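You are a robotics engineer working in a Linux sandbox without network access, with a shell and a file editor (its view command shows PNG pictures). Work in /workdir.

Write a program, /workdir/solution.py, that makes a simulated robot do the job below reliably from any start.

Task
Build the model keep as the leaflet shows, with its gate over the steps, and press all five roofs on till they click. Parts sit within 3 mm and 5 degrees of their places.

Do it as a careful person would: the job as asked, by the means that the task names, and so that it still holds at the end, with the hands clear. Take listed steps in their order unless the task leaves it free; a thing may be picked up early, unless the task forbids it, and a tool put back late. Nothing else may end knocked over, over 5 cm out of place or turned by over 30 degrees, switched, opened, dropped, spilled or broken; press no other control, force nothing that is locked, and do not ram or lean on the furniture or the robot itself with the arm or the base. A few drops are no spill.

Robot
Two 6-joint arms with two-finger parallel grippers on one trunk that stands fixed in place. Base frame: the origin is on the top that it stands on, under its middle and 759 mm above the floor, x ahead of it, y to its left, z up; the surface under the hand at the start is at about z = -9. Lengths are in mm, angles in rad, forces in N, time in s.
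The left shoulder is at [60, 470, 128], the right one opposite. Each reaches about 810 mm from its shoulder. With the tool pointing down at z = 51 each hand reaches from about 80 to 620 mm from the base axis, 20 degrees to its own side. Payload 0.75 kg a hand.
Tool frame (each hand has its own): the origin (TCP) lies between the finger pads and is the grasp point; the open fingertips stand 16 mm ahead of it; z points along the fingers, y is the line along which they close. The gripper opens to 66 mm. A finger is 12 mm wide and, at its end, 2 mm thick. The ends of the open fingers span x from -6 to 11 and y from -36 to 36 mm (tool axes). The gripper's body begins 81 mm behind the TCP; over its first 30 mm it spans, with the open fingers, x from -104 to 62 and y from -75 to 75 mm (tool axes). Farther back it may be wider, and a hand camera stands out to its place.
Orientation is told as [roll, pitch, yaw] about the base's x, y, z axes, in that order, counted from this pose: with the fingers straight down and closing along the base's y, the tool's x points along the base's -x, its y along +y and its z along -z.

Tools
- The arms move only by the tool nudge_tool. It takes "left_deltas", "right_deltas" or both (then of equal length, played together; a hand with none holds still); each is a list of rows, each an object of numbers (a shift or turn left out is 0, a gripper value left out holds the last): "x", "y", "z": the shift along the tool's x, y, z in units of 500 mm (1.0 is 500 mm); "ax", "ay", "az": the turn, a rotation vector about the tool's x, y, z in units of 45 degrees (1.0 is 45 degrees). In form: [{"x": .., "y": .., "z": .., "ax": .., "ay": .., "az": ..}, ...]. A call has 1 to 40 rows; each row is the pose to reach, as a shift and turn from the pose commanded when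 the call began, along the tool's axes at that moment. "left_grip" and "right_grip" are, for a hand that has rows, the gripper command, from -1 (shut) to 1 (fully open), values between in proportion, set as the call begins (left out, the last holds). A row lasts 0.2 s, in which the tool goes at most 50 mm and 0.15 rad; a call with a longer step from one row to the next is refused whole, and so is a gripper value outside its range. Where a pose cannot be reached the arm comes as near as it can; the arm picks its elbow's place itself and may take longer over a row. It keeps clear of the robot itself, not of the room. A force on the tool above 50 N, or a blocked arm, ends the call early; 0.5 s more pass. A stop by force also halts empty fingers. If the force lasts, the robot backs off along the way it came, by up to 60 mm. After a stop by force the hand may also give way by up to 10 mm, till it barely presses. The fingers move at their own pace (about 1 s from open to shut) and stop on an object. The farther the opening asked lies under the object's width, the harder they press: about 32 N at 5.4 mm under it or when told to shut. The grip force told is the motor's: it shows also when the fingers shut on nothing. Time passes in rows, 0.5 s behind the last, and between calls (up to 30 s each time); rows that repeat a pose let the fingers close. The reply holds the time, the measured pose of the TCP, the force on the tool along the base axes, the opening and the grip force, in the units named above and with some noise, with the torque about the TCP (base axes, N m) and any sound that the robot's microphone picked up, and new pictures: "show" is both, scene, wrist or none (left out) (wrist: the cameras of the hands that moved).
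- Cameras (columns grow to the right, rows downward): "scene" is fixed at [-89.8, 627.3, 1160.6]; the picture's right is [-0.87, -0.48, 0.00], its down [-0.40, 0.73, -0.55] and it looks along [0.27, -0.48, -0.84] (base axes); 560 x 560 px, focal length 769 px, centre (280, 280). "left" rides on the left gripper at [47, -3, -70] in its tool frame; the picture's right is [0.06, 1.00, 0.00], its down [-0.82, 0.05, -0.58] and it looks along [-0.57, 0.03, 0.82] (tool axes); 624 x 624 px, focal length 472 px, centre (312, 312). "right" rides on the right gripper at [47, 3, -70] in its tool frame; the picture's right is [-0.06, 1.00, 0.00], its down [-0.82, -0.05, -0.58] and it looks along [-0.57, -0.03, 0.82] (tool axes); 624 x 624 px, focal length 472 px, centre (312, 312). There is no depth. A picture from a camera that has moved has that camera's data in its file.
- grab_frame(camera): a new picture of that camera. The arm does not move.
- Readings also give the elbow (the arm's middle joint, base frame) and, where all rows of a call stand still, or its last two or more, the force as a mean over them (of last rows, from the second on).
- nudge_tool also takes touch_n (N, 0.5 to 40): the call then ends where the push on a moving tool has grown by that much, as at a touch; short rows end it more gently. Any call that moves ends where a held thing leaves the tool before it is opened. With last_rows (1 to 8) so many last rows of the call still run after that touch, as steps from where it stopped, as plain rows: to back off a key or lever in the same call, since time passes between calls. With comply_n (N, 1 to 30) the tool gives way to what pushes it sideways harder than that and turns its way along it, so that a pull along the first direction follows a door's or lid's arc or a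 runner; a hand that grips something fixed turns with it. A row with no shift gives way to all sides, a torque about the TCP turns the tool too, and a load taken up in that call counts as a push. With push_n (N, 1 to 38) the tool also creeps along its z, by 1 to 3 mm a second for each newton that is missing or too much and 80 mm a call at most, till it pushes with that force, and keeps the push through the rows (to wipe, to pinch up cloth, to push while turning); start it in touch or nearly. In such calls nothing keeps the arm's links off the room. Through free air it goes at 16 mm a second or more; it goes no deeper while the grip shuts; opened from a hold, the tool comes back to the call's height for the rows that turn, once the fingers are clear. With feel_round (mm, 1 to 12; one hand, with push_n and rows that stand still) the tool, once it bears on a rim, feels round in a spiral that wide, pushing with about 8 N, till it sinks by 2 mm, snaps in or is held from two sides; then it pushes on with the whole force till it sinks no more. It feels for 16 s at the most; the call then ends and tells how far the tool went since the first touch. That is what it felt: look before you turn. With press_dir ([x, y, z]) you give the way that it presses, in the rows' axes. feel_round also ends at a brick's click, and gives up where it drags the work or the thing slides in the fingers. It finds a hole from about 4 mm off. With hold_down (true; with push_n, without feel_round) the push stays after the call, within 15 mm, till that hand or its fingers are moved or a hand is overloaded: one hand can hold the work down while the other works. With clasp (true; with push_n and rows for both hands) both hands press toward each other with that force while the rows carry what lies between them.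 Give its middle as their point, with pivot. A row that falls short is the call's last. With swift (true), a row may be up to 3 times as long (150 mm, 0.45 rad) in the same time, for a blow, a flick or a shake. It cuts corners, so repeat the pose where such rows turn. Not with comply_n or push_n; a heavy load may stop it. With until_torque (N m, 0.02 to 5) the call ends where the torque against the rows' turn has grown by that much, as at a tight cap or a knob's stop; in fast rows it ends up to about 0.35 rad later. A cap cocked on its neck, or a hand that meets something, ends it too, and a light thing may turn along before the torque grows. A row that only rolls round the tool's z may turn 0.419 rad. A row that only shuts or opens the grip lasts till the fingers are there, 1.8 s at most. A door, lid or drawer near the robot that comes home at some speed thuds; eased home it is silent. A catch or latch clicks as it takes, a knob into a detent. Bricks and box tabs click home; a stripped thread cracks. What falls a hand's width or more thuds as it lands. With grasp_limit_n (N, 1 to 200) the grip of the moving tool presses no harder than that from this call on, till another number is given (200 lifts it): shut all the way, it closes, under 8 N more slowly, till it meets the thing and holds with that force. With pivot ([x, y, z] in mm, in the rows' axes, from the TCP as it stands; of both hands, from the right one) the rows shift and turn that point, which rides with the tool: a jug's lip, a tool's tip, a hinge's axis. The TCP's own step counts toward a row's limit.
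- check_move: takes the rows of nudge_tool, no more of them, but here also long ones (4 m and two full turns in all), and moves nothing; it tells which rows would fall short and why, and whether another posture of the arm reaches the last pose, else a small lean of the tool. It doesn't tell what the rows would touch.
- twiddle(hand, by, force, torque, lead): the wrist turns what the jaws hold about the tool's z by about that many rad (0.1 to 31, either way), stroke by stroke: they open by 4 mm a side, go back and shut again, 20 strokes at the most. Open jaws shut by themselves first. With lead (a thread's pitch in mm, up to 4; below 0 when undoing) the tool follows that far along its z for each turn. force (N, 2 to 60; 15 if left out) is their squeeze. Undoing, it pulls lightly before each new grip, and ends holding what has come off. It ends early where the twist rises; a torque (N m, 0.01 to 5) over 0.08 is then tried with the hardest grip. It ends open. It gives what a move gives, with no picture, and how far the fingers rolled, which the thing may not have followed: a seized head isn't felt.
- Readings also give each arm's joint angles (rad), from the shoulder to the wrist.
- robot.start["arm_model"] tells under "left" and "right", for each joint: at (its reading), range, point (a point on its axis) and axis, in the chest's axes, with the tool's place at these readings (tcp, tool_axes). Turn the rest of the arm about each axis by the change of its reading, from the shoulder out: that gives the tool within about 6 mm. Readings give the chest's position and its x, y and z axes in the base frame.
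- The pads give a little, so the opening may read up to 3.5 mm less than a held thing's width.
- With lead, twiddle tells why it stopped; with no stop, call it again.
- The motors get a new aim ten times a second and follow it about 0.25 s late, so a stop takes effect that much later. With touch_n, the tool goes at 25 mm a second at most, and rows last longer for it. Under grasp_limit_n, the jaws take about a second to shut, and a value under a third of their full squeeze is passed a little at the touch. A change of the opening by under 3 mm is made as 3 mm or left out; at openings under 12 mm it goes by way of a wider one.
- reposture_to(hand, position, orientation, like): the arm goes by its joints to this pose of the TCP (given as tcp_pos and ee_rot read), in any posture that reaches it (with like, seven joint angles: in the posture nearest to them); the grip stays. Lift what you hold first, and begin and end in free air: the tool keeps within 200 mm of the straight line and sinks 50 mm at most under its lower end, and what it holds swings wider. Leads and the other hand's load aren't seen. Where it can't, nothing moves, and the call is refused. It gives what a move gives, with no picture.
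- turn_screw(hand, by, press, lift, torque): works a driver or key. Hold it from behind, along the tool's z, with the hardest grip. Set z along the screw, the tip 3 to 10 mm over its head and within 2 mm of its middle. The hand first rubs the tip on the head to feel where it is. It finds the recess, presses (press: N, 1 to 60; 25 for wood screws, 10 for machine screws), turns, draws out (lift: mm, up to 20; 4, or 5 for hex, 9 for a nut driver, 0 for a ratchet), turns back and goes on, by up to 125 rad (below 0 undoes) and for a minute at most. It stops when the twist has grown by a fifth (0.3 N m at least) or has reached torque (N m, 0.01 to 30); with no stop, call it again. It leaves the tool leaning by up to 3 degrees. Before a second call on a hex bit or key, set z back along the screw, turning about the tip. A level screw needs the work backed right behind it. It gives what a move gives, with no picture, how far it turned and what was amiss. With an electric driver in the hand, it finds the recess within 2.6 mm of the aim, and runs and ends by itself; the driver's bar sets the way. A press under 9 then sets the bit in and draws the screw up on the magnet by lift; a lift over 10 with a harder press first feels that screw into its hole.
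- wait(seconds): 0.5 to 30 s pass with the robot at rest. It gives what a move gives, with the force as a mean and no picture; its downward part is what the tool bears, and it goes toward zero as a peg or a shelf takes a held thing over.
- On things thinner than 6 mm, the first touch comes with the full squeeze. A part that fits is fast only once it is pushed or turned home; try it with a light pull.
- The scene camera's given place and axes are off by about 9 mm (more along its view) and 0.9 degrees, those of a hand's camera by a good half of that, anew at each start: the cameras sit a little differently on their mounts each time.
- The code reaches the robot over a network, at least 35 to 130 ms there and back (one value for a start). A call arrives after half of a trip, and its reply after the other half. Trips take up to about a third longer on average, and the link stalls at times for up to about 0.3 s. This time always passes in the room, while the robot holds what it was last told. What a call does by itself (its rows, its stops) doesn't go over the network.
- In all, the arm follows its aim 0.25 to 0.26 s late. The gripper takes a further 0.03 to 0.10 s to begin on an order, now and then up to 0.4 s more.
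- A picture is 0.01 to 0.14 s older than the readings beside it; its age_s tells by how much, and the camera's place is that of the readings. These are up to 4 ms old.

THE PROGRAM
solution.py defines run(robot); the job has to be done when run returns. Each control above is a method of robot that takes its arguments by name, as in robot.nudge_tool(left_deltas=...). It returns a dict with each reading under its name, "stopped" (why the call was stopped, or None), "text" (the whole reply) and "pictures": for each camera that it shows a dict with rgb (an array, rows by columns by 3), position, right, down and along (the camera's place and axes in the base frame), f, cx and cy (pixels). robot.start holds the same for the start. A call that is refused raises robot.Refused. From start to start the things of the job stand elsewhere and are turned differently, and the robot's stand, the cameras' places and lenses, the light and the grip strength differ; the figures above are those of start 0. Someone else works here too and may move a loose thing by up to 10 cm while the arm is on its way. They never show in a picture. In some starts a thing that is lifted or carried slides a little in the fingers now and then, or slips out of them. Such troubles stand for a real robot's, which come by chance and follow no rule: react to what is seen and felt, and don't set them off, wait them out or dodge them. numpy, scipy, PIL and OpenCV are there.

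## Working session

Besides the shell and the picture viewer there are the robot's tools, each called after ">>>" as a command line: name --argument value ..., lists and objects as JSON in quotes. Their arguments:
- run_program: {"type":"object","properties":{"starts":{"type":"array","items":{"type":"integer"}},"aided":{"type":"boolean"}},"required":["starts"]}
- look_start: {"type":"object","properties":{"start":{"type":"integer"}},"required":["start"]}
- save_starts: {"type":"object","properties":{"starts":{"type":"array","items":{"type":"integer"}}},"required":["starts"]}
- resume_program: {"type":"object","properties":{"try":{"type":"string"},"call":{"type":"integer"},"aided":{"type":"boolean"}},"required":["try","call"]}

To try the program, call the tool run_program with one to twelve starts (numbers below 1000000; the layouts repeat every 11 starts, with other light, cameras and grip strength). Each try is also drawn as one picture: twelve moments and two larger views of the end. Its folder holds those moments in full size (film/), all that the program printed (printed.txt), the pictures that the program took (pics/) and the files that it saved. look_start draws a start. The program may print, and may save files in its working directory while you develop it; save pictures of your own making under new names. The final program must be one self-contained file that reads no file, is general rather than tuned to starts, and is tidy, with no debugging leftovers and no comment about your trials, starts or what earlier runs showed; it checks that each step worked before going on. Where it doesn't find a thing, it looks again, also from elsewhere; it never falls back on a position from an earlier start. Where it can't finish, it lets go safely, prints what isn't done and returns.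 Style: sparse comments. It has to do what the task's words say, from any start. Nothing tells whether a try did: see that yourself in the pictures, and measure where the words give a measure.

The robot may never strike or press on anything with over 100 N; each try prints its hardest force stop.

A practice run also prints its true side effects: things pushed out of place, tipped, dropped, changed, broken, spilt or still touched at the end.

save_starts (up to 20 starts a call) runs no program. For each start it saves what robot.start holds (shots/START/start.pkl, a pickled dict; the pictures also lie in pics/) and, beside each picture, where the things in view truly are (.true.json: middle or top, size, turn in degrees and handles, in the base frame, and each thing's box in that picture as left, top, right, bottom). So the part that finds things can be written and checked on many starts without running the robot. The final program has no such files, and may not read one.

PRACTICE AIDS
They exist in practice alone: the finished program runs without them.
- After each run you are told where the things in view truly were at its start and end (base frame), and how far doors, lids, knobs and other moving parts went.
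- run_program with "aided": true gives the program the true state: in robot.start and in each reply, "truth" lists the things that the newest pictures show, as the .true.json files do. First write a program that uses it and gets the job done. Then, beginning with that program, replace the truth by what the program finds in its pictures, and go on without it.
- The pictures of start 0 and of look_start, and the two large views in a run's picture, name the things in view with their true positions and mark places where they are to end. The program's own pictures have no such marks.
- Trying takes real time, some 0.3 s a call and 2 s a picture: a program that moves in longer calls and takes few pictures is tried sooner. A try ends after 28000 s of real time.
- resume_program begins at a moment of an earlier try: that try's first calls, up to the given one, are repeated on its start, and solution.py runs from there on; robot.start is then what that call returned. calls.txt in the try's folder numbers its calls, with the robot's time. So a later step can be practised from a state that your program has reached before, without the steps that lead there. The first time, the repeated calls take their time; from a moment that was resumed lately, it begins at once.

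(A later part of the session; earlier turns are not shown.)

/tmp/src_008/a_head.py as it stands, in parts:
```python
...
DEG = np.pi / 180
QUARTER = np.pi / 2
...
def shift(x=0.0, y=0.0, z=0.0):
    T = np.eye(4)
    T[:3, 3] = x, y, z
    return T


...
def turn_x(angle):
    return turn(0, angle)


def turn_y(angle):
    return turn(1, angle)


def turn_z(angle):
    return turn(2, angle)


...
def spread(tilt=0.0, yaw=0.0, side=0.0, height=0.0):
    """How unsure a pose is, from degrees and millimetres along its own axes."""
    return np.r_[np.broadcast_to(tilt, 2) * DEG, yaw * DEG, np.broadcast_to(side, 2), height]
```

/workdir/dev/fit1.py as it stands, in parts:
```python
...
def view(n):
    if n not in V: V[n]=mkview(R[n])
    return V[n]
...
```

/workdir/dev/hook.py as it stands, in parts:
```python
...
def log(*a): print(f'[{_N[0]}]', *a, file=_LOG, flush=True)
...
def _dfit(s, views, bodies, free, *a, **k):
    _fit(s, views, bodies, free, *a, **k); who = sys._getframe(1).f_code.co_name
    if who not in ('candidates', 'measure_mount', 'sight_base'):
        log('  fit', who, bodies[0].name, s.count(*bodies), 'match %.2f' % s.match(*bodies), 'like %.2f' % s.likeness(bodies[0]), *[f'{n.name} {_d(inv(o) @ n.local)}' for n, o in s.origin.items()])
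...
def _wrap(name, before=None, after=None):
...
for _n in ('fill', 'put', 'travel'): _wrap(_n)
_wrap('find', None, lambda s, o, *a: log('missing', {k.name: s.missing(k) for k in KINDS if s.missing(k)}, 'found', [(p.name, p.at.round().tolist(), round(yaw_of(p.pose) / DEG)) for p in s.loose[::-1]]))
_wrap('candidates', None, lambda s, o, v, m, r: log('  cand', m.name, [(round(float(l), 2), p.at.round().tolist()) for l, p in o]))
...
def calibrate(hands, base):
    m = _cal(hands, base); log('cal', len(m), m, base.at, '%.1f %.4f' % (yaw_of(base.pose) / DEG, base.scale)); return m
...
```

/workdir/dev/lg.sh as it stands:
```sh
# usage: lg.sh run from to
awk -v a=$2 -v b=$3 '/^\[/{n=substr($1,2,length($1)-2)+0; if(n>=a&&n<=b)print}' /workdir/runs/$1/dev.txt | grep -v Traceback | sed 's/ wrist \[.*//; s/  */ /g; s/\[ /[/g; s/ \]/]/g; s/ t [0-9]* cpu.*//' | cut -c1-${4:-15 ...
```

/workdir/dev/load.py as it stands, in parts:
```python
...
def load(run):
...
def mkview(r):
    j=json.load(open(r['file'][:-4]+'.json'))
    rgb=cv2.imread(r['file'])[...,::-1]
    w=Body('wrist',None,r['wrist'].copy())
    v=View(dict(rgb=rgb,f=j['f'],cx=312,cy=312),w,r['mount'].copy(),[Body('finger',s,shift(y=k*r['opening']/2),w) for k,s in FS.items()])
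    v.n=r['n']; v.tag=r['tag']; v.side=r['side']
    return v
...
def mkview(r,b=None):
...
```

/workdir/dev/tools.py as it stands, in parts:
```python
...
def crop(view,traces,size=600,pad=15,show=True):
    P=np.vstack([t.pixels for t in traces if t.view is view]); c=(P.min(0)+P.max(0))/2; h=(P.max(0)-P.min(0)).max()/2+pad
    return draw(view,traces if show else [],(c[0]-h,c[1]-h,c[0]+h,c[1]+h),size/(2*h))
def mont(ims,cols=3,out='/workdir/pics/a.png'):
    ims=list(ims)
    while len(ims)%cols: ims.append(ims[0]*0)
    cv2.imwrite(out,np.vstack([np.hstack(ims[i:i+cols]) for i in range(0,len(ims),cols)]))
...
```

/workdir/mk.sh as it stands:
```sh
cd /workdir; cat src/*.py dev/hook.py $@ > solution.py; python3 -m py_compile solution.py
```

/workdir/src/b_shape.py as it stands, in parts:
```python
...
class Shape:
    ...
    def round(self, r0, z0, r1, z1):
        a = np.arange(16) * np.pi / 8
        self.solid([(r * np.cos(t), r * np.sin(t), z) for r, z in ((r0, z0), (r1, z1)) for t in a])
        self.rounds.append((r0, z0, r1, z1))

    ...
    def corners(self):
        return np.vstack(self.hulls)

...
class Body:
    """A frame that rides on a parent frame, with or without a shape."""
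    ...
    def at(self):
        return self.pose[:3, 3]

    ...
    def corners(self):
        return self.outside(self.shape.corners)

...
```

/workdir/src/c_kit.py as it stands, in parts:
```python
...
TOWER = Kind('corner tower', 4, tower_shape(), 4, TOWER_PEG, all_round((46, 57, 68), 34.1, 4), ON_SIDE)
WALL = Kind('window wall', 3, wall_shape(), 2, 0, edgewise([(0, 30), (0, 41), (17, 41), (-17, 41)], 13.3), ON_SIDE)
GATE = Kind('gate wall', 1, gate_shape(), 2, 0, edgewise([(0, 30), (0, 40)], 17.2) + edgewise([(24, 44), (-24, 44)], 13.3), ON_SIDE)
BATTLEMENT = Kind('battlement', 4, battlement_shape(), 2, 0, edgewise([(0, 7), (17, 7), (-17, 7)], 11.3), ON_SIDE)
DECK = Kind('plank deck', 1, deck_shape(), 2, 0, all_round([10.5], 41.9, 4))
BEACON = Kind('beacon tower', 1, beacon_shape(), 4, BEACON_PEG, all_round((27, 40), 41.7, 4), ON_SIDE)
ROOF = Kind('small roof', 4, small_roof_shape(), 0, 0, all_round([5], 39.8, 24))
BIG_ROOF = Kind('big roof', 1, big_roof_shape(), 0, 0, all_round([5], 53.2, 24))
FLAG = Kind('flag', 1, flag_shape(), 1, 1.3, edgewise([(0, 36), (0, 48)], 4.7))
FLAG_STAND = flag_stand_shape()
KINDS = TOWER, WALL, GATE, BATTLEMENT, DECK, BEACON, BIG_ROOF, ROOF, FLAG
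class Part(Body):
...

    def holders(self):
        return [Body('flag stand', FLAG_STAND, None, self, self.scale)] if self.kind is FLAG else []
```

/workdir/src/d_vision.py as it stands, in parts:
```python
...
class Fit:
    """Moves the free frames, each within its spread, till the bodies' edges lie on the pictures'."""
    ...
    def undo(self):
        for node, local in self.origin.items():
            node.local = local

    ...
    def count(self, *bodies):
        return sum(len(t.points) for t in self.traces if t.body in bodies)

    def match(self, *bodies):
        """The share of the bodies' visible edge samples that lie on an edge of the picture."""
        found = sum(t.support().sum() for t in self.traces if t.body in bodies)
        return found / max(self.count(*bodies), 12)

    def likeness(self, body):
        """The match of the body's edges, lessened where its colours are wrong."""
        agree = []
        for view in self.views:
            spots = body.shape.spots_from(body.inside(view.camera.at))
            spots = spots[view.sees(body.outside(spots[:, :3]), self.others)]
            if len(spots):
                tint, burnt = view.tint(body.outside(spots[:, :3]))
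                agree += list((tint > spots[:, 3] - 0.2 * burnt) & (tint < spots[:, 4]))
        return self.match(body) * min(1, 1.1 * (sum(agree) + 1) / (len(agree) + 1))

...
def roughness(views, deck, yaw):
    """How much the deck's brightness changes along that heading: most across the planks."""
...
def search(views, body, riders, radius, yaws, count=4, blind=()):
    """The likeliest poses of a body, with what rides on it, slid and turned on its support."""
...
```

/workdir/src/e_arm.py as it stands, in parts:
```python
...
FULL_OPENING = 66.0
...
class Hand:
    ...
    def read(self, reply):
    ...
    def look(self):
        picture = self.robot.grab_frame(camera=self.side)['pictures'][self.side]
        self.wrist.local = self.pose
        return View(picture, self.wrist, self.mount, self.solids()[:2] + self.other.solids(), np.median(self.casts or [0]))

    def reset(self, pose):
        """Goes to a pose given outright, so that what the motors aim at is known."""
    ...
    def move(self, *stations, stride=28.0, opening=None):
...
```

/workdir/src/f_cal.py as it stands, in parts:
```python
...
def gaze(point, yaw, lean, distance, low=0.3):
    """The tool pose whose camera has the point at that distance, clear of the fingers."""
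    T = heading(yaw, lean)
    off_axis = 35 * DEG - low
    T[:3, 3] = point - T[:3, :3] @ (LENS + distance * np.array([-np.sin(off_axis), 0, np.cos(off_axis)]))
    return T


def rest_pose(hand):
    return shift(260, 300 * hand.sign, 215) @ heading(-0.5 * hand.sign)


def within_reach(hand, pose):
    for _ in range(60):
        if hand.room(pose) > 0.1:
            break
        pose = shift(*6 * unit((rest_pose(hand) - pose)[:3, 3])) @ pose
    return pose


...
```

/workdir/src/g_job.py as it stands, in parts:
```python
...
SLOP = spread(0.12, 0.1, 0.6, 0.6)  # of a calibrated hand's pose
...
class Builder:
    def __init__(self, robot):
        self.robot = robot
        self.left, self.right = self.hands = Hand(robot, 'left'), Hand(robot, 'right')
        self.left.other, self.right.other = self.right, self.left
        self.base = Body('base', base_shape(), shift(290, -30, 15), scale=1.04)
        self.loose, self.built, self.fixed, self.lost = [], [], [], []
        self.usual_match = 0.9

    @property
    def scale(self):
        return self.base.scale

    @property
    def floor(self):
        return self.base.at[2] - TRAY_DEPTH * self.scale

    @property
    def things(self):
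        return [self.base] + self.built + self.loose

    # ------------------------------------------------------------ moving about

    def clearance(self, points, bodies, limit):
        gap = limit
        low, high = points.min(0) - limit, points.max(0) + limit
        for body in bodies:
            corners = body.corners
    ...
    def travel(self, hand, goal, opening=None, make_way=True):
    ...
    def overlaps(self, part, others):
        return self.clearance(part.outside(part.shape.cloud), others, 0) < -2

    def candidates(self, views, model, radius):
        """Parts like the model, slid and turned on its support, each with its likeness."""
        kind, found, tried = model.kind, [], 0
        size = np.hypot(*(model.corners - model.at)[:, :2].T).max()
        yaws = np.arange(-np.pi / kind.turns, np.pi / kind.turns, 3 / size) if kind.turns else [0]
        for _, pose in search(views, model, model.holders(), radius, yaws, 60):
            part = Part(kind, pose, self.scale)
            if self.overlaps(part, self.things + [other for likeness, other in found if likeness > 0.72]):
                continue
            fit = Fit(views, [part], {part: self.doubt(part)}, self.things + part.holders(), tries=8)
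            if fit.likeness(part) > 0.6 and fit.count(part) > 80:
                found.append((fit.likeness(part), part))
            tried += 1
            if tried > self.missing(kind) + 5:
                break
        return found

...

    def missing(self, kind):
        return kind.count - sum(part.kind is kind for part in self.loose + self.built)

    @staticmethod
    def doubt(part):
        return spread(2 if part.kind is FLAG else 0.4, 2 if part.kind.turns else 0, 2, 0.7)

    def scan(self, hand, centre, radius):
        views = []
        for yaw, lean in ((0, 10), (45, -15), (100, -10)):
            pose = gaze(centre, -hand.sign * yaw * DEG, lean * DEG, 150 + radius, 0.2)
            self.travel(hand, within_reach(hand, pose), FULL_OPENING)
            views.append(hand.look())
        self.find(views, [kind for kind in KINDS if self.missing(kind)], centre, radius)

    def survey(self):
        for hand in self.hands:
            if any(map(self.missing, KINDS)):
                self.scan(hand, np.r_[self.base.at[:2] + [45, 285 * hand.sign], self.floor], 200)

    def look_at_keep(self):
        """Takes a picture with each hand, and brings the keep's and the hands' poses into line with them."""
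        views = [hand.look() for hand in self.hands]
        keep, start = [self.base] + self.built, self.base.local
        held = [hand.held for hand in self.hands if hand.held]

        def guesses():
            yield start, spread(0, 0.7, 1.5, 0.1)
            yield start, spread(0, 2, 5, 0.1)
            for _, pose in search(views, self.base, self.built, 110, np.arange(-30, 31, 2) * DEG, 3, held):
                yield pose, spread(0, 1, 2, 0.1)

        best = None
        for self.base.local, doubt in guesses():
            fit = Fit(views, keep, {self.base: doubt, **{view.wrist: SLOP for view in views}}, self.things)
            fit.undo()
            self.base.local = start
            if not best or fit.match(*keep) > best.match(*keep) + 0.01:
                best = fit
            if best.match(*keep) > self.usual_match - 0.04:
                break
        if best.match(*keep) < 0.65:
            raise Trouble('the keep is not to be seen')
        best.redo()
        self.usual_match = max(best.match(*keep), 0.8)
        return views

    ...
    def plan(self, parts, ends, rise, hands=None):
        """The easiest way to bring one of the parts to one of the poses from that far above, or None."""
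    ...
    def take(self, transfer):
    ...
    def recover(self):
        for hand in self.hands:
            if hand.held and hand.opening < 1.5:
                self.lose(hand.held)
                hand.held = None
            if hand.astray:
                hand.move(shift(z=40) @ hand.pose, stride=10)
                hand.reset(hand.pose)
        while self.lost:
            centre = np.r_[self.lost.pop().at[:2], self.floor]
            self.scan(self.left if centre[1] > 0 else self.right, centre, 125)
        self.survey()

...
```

```bash
cd /workdir && sh dev/lg.sh 011_start5 432 460 | grep "==\|cand" | cut -c1-130; sh dev/lg.sh 011_start6 248 290 | grep -v "settle\|look_at\|aim_at" | cut -c1-110| head -22; cat > /tmp/a.py <<'E'
exec(open('/workdir/dev/load.py').read())
ims=[]
for s,n in ((6,374),(9,273),(9,354),(11,319),(11,374),(15,361)):
    A=load(f'/workdir/runs/011_start{s}'); r=[r for r in A if r['n']==n][0]; v=mkview(r); b=v.b
    p=min([p for p in b.loose if p.kind is BATTLEMENT],key=lambda p:np.linalg.norm(p.at-v.wrist.at))
    f=Fit([v],[p],{p:b.doubt(p)},b.things); print(s,n,f.match(p),f.likeness(p))
    ims.append(crop(v,f.traces,400,pad=50))
mont(ims,3)
E
python3 /tmp/a.py
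```

```text
[433] == front right roof right small roof [212.8 -361.9 -0.9] cost 0.34 lean -0 pinch [0. 0. 5.3] q [1.3 0.2 1.7 0. 1.3 0.1] room
[450] cand small roof [(0.93, [242.0, -224.0, -1.0])]
[450] == front right roof right small roof [241.6 -223.7 -1.5] cost 0.34 lean -0 pinch [0. 0. 5.3] q [1.3 0.2 1.7 0. 1.3 0.1] room
[248] took w 17.1 of 18.0 [0. -0. 0. -0. 0. -1.6] 32.8
[251] fit measure_held gate wall 349 match 0.66 like 0.66 pinch [1.3 -0.3 0. -2.6 0.1 -0.7]
[251] fit measure_held gate wall 354 match 0.69 like 0.69 pinch [1. -0.5 -0. -5. 0.2 -1.1]
[251] fit measure_held gate wall 339 match 0.73 like 0.73 pinch [1.2 -3.9 0.2 -2.1 0.2 -5.]
[251] fit measure_held gate wall 356 match 0.51 like 0.51 pinch [1.2 9.2 0.8 4.5 -0.5 -2.3]
[251] fit measure_held gate wall 343 match 0.54 like 0.54 pinch [0.2 -0.1 -0.3 -1.1 -0.9 -1.3]
[251] fit measure_held gate wall 335 match 0.55 like 0.55 pinch [1.5 -0.3 -0.1 -1.5 -0.8 -2.8]
[251] fit measure_held gate wall 349 match 0.48 like 0.48 pinch [1.3 6.5 0.2 2. -0.9 -6.2]
[251] SLID gate wall [-3.9 1.2 -0.2 -0.5 -4.3 -2.9]
[256] lower aim [-0.6 0.7 80.7] at [0.8 0.5 82.3] F [2.7 -8.7 6.] w 16.9
[257] lower aim [-0.6 0.8 66.6] at [0.2 -0.9 80.3] F [2.1 -4.5 8.6] w 16.9
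[258] lower aim [3.7 0.5 65.3] at [0.3 -0.9 80.1] F [-1.9 5.4 5.6] w 16.9
[259] lower aim [-4.1 0.3 62.3] at [0.1 -2.3 77.] F [3.5 -8.2 9.7] w 17.1
[260] lower aim [1.3 2.8 74.1] at [-0.8 -0.3 76.4] F [3.8 -10.4 4.1] w 16.9
[261] lower aim [1.4 -2. 66.6] at [-0.8 -0.7 75.5] F [-3.4 8.5 0.7] w 16.9
[261] lower -> 75.46383491153654
[264] fit measure_held gate wall 339 match 0.57 like 0.57 pinch [-1. 4. 0. -1. 0.1 0.1]
[264] fit measure_held gate wall 372 match 0.59 like 0.59 pinch [-0. 11.3 0. 3. -0.4 -2.9]
[264] fit measure_held gate wall 352 match 0.59 like 0.59 pinch [-0.1 8.3 0.1 2.9 -0.4 -9.1]
[264] fit measure_held gate wall 328 match 0.52 like 0.52 pinch [-0.9 -0.2 -1.3 1.3 -1.4 1.3]
[264] fit measure_held gate wall 305 match 0.50 like 0.50 pinch [-0.5 0.9 -1.6 -1.8 -1. 0.2]
[264] fit measure_held gate wall 304 match 0.46 like 0.46 pinch [-0.7 -8.8 -1.4 -1.2 -1.1 1.]
6 374 0.030828672 0.005651923113813003
9 273 0.36949238 0.06774026999870937
9 354 0.043801755 0.008030321697394054
11 319 0.050583497 0.009273641059796016
11 374 0.0599802 0.010996369769175849
15 361 0.015897116 0.0029144712102909887
```

View /workdir/pics/a.png

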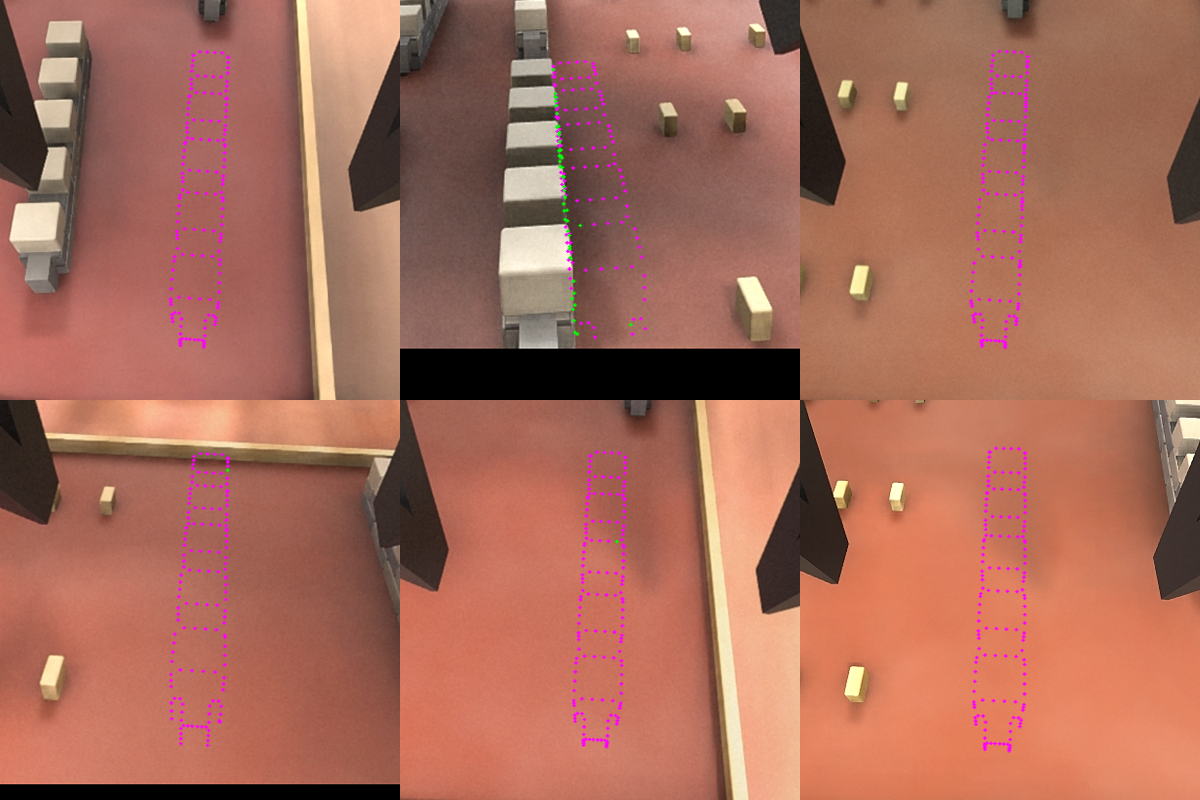

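```bash
cd /workdir && cp -r src /tmp/src_011 && python3 - <<'E'
p='src/g_job.py'; s=open(p).read()
a=s.index('    def candidates(self'); b=s.index('    def look_at_keep(self')
s=s[:a]+'''    def missing(self, kind):
        return kind.count - sum(part.kind is kind for part in self.loose + self.built)

    def locate(self, views, part, tries=8):
        """Fits a part to the views; returns its likeness, or None if too little of it is in sight."""
        fit = Fit(views, [part], {part: part.doubt()}, self.things + part.holders(), tries)
        return fit.likeness(part) if fit.count(part) > 60 else fit.undo()

    def standing(self, views, kind, centre, radius):
        """Guesses at parts of this kind that stand upright."""
        model = Part(kind, shift(*centre[:2], self.floor + kind.foot * self.scale), self.scale)
        size = np.hypot(*kind.shape.corners[:, :2].T).max()
        yaws = np.arange(-np.pi / kind.turns, np.pi / kind.turns, 3 / size) if kind.turns else [0]
        guesses, sure = [], []
        for _, pose in search(views, model, model.holders(), radius, yaws, 60):
            part = Part(kind, pose, self.scale)
            if len(guesses) < self.missing(kind) + 5 and not self.overlaps(part, self.things + sure):
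                guesses.append(part)
                sure += [part] * ((self.locate(views, part) or 0) > 0.65)
        return guesses

    def adopt(self, views, guesses):
        """Adds the right guesses to the loose parts, the clearest first, as they may hide the others."""
        parts = []
        for enough in (0.8, 0.72, 0.66, 0.62):
            rated = [(self.locate(views, part) or 0, part) for part in guesses if self.missing(part.kind)]
            guesses = []
            for likeness, part in sorted(rated, key=lambda pair: -pair[0]):
                if likeness > 0.45 and self.missing(part.kind) and not self.overlaps(part, self.things):
                    (parts if likeness > enough else guesses).append(part)
                    self.loose += [part] * (likeness > enough)
            if parts and guesses:
                free = {**{part: part.doubt() / 3 for part in parts}, **{view.wrist: SLOP for view in views}}
                Fit(views, parts, free, self.things, tries=1)
        for part in parts:
            if part.kind is DECK and roughness(views, part, 0) < roughness(views, part, QUARTER):
                part.local = part.local @ turn_z(QUARTER)

    def circle(self, centre, distance):
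        """Views of a spot from all round."""
        hand, views = self.left if centre[1] > 0 else self.right, []
        outward = np.arctan2(*(centre - hand.shoulder)[1::-1])
        for yaw in np.linspace(125, -125, 6) * DEG * hand.sign:
            self.travel(hand, within_reach(hand, gaze(centre, outward + yaw, 0, distance, 0.22)), FULL_OPENING)
            views.append(hand.look())
        return views

    def scan(self, centre, radius):
        views = self.circle(np.r_[centre[:2], self.floor + 20], 130 + radius)
        self.adopt(views, [part for kind in KINDS if self.missing(kind)
                           for part in self.standing(views, kind, centre, radius)])

    def survey(self):
        for hand in self.hands:
            if any(map(self.missing, KINDS)):
                self.scan(self.base.at + [45, 285 * hand.sign, 0], 200)

'''+s[b:]
s=s.replace("{part: self.doubt(part)}","{part: part.doubt()}")
s=s.replace("""            centre = np.r_[self.lost.pop().at[:2], self.floor]
            self.scan(self.left if centre[1] > 0 else self.right, centre, 125)""","""            self.scan(self.lost.pop().at, 125)""")
open(p,'w').write(s)
p='src/c_kit.py'; s=open(p).read()
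s=s.replace("""    def holders(self):
        return [Body('flag stand', FLAG_STAND, None, self, self.scale)] if self.kind is FLAG else []
""","""    @property
    def upright(self):
        return self.pose[2, 2] > np.cos(8 * DEG)

    def holders(self):
        return [Body('flag stand', FLAG_STAND, None, self, self.scale)] if self.kind is FLAG and self.upright else []

    def doubt(self):
        tilt, height = (2 if self.kind is FLAG else 0.4, 0.7) if self.upright else (2, 2)
        return spread(tilt, 2 if self.kind.turns else 0, 2, height)
""")
open(p,'w').write(s)
p='src/d_vision.py'; s=open(p).read()
s=s.replace("        return self.match(body) * min(1,","        return float(self.match(body)) * min(1,").replace("1.1 * (sum(agree) + 1)","1.1 * (int(sum(agree)) + 1)")
open(p,'w').write(s)
p='dev/hook.py'; s=open(p).read()
s=s.replace("not in ('candidates', ","not in ('locate', 'adopt', ").replace("_wrap('find',","_wrap('adopt',")
open(p,'w').write(s)
E
cat > dev/drop.py <<'E'

def _run(robot):
    b = Builder(robot); rng = np.random.default_rng(int(robot.start['left_tcp_pos'][0] * 10))
    for h in b.hands: h.reset(rest_pose(h))
    calibrate(b.hands, b.base); b.survey()
    for kind in (BATTLEMENT, WALL, TOWER, BATTLEMENT, GATE, TOWER, ROOF, FLAG, BEACON, ROOF, BIG_ROOF, DECK):
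        try:
            P = [p for p in b.loose if p.kind is kind]; p = P[rng.integers(len(P))]; _TAG[0] = 'pick'
            t = b.plan([p], [p.pose], 70); b.take(t); h = t.hand
            h.move(shift(z=rng.uniform(50, 90)) @ h.pose)
            d = (b.base.at - p.at) * [1, 1, 0]; f = rng.uniform(0.0, 0.6)
            tilt = turn_x(rng.uniform(-.6, .6)) @ turn_y(rng.uniform(-.4, .4)) if kind in (ROOF, BIG_ROOF, BATTLEMENT) else np.eye(4)
            h.move(within_reach(h, shift(*d * f) @ h.pose @ tilt)); c = p.at.copy()
            h.held = None; b.loose.remove(p)
            h.move(within_reach(h, shift(*d * .15) @ h.pose), opening=66, stride=15)
            _TAG[0] = f'drop {kind.name} {c[0]:.0f} {c[1]:.0f}'; log(_TAG[0])
            b.circle(np.r_[c[:2], b.floor + 20], 255)
        except Exception as e:
            log('EXC', repr(e))
            for h in b.hands:
                if h.held: b.loose.remove(h.held); h.held = None
                if h.astray: h.move(within_reach(h, shift(z=40) @ h.pose)); h.reset(h.pose)
E
sh mk.sh dev/drop.py
```

```text
(no output)
```

>>> run_program --starts '[4,14,17,20]' --aided true

```text
start 4: the program ran to its end; ended at 533 s after 279 calls; force stops 0; side effects: none; picture: runs/012_start4/film.png
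truly, at the start (base frame, mm): keep base middle [262.0, -30.0, 9.0], turned -80.0 degrees; corner tower middle [436.0, 362.0, 59.0], turned -88.0 degrees; corner tower middle [438.0, 295.0, 59.0], turned -88.0 degrees; corner tower middle [441.0, 228.0, 59.0], turned -88.0 degrees; corner tower middle [443.0, 160.0, 59.0], turned -88.0 degrees; gate wall middle [322.0, 322.0, 32.0], turned -88.0 degrees; battlement middle [271.0, 320.0, 14.0], turned -88.0 degrees; window wall middle [327.0, 191.0, 32.0], turned -88.0 degrees; battlement middle [276.0, 189.0, 14.0], turned -88.0 degrees; window wall middle [373.0, 324.0, 32.0], turned -88.0 degrees; battlement middle [222.0, 318.0, 14.0], turned -88.0 degrees; window wall middle [378.0, 193.0, 32.0], turned -88.0 degrees; battlement middle [227.0, 188.0, 14.0], turned -88.0 degrees; plank deck middle [409.0, -261.0, 13.0], turned -88.0 degrees; beacon tower middle [460.0, -395.0, 42.0], turned -88.0 degrees; model flag middle [316.0, -416.0, 37.0], turned -88.0 degrees
truly, at the end (base frame, mm): keep base middle [262.0, -30.0, 9.0], turned -80.0 degrees; corner tower middle [437.0, 362.0, 59.0], turned -88.0 degrees; corner tower middle [354.0, 217.0, 29.0], turned 2.0 degrees; corner tower middle [411.0, 57.0, 16.0], turned -158.0 degrees; corner tower middle [455.0, 96.0, 24.0], turned 92.0 degrees; gate wall middle [341.0, 323.0, 20.0], turned -88.0 degrees; battlement middle [271.0, 320.0, 14.0], turned -88.0 degrees; window wall middle [308.0, 191.0, 21.0], turned -88.0 degrees; battlement middle [270.0, 178.0, 14.0], turned -90.0 degrees; window wall middle [391.0, 325.0, 23.0], turned -88.0 degrees; battlement middle [222.0, 318.0, 14.0], turned -88.0 degrees; window wall middle [401.0, 196.0, 18.0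], turned -90.0 degrees; battlement middle [227.0, 188.0, 14.0], turned -88.0 degrees; plank deck middle [407.0, -256.0, 13.0], turned -89.0 degrees; beacon tower middle [293.0, -253.0, 28.0], turned -42.0 degrees; model flag middle [287.0, -303.0, 17.0], turned -4.0 degrees
built 0

start 14: the program ran to its end; ended at 138 s after 64 calls; force stops 0; side effects: none; picture: runs/012_start14/film.png
truly, at the start (base frame, mm): keep base middle [302.0, -9.0, 6.0], turned -60.0 degrees; corner tower middle [389.0, 394.0, 52.0], turned -81.0 degrees; corner tower middle [399.0, 333.0, 52.0], turned -81.0 degrees; corner tower middle [409.0, 272.0, 52.0], turned -81.0 degrees; corner tower middle [419.0, 211.0, 52.0], turned -81.0 degrees; gate wall middle [290.0, 345.0, 28.0], turned -81.0 degrees; battlement middle [244.0, 337.0, 11.0], turned -81.0 degrees; window wall middle [309.0, 226.0, 28.0], turned -81.0 degrees; battlement middle [263.0, 219.0, 11.0], turned -81.0 degrees; window wall middle [336.0, 352.0, 28.0], turned -81.0 degrees; battlement middle [200.0, 330.0, 11.0], turned -81.0 degrees; window wall middle [355.0, 234.0, 28.0], turned -81.0 degrees; battlement middle [219.0, 212.0, 11.0], turned -81.0 degrees; plank deck middle [395.0, -224.0, 10.0], turned -77.0 degrees; beacon tower middle [463.0, -336.0, 37.0], turned -77.0 degrees; model flag middle [337.0, -378.0, 32.0], turned -77.0 degrees
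truly, at the end (base frame, mm): keep base middle [302.0, -9.0, 6.0], turned -60.0 degrees; corner tower middle [389.0, 394.0, 52.0], turned -81.0 degrees; corner tower middle [399.0, 333.0, 52.0], turned -81.0 degrees; corner tower middle [409.0, 272.0, 52.0], turned -81.0 degrees; corner tower middle [419.0, 211.0, 52.0], turned -81.0 degrees; gate wall middle [290.0, 345.0, 28.0], turned -81.0 degrees; battlement middle [244.0, 337.0, 11.0], turned -81.0 degrees; window wall middle [309.0, 226.0, 28.0], turned -81.0 degrees; battlement middle [263.0, 219.0, 11.0], turned -81.0 degrees; window wall middle [336.0, 352.0, 28.0], turned -81.0 degrees; battlement middle [200.0, 330.0, 11.0], turned -81.0 degrees; window wall middle [355.0, 234.0, 28.0], turned -81.0 degrees; battlement middle [219.0, 212.0, 11.0], turned -81.0 degrees; plank deck middle [395.0, -224.0, 10.0], turned -77.0 degrees; beacon tower middle [463.0, -336.0, 37.0], turned -77.0 degrees; model flag middle [337.0, -378.0, 32.0], turned -77.0 degrees
built 0

start 17: the program ran to its end; ended at 529 s after 289 calls; force stops 0; side effects: none; picture: runs/012_start17/film.png
truly, at the start (base frame, mm): keep base middle [317.0, -16.0, 1.0], turned -83.0 degrees; corner tower middle [406.0, 349.0, 50.0], turned -87.0 degrees; corner tower middle [410.0, 284.0, 50.0], turned -87.0 degrees; corner tower middle [414.0, 218.0, 50.0], turned -87.0 degrees; corner tower middle [417.0, 152.0, 50.0], turned -87.0 degrees; gate wall middle [296.0, 308.0, 24.0], turned -87.0 degrees; battlement middle [246.0, 306.0, 6.0], turned -87.0 degrees; window wall middle [303.0, 181.0, 24.0], turned -87.0 degrees; battlement middle [253.0, 178.0, 6.0], turned -87.0 degrees; window wall middle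 [346.0, 311.0, 24.0], turned -87.0 degrees; battlement middle [198.0, 303.0, 6.0], turned -87.0 degrees; window wall middle [353.0, 184.0, 24.0], turned -87.0 degrees; battlement middle [205.0, 176.0, 6.0], turned -87.0 degrees; plank deck middle [392.0, -227.0, 5.0], turned -87.0 degrees; beacon tower middle [445.0, -357.0, 34.0], turned -87.0 degrees; model flag middle [304.0, -379.0, 29.0], turned -87.0 degrees
truly, at the end (base frame, mm): keep base middle [317.0, -16.0, 1.0], turned -83.0 degrees; corner tower middle [247.0, 243.0, 15.0], turned 78.0 degrees; corner tower middle [410.0, 284.0, 50.0], turned -87.0 degrees; corner tower middle [355.0, 141.0, 38.0], turned -87.0 degrees; corner tower middle [459.0, 75.0, 10.0], turned -164.0 degrees; gate wall middle [226.0, 320.0, 14.0], turned -169.0 degrees; battlement middle [182.0, 316.0, 6.0], turned -71.0 degrees; window wall middle [304.0, 176.0, 24.0], turned -87.0 degrees; battlement middle [251.0, 163.0, 6.0], turned -84.0 degrees; window wall middle [346.0, 329.0, 24.0], turned -88.0 degrees; battlement middle [186.0, 239.0, 1.0], turned -75.0 degrees; window wall middle [351.0, 232.0, 24.0], turned -87.0 degrees; battlement middle [227.0, 129.0, 11.0], turned -103.0 degrees; plank deck middle [415.0, -233.0, 5.0], turned -79.0 degrees; beacon tower middle [386.0, -299.0, 23.0], turned -120.0 degrees; model flag middle [317.0, -279.0, -3.0], turned -126.0 degrees
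built 0

start 20: the program ran to its end; ended at 561 s after 304 calls; force stops 0; side effects: none; picture: runs/012_start20/film.png
truly, at the start (base frame, mm): keep base middle [326.0, -7.0, 2.0], turned -81.0 degrees; corner tower middle [396.0, 374.0, 48.0], turned -86.0 degrees; corner tower middle [401.0, 313.0, 48.0], turned -86.0 degrees; corner tower middle [406.0, 252.0, 48.0], turned -86.0 degrees; corner tower middle [410.0, 190.0, 48.0], turned -86.0 degrees; gate wall middle [293.0, 334.0, 24.0], turned -86.0 degrees; battlement middle [247.0, 330.0, 7.0], turned -86.0 degrees; window wall middle [303.0, 215.0, 24.0], turned -86.0 degrees; battlement middle [256.0, 211.0, 7.0], turned -86.0 degrees; window wall middle [340.0, 337.0, 24.0], turned -86.0 degrees; battlement middle [202.0, 327.0, 7.0], turned -86.0 degrees; window wall middle [349.0, 218.0, 24.0], turned -86.0 degrees; battlement middle [211.0, 208.0, 7.0], turned -86.0 degrees; plank deck middle [420.0, -251.0, 6.0], turned -85.0 degrees; beacon tower middle [471.0, -371.0, 33.0], turned -85.0 degrees; model flag middle [340.0, -396.0, 28.0], turned -85.0 degrees
truly, at the end (base frame, mm): keep base middle [326.0, -7.0, 2.0], turned -81.0 degrees; corner tower middle [300.0, 118.0, 9.0], turned -102.0 degrees; corner tower middle [411.0, 182.0, 24.0], turned -86.0 degrees; corner tower middle [479.0, 230.0, 9.0], turned -180.0 degrees; corner tower middle [448.0, 114.0, 11.0], turned 79.0 degrees; gate wall middle [396.0, 254.0, 16.0], turned -131.0 degrees; battlement middle [298.0, 247.0, 26.0], turned -86.0 degrees; window wall middle [285.0, 214.0, 14.0], turned -86.0 degrees; battlement middle [252.0, 211.0, 7.0], turned -85.0 degrees; window wall middle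 [340.0, 337.0, 24.0], turned -86.0 degrees; battlement middle [202.0, 327.0, 7.0], turned -86.0 degrees; window wall middle [330.0, 219.0, 13.0], turned -86.0 degrees; battlement middle [217.0, 154.0, 8.0], turned -91.0 degrees; plank deck middle [405.0, -240.0, 6.0], turned -83.0 degrees; beacon tower middle [377.0, -113.0, 22.0], turned -81.0 degrees; model flag middle [337.0, -339.0, -1.0], turned -148.0 degrees
built 0
```

```bash
cd /workdir && ls && wc -l src/*.py dev/*.py && cat mk.sh && ls runs | tail -20
```

```text
__pycache__
dev
mk.sh
pics
runs
shots
solution.py
src
start0
    93 src/a_head.py
   187 src/b_shape.py
   289 src/c_kit.py
   284 src/d_vision.py
   173 src/e_arm.py
   119 src/f_cal.py
   475 src/g_job.py
    52 dev/base0.py
    80 dev/cal.py
    22 dev/drop.py
   143 dev/fit1.py
    86 dev/hook.py
    20 dev/kin0.py
    37 dev/lib0.py
    51 dev/load.py
    13 dev/mont.py
    55 dev/tools.py
     7 dev/unp.py
    55 dev/x1.py
  2241 total
cd /workdir; cat src/*.py dev/hook.py $@ > solution.py; python3 -m py_compile solution.py
010_start2
010_start4
010_start6
010_start7
011_start10
011_start11
011_start12
011_start13
011_start14
011_start15
011_start16
011_start4
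011_start5
011_start6
011_start8
011_start9
012_start14
012_start17
012_start20
012_start4
```

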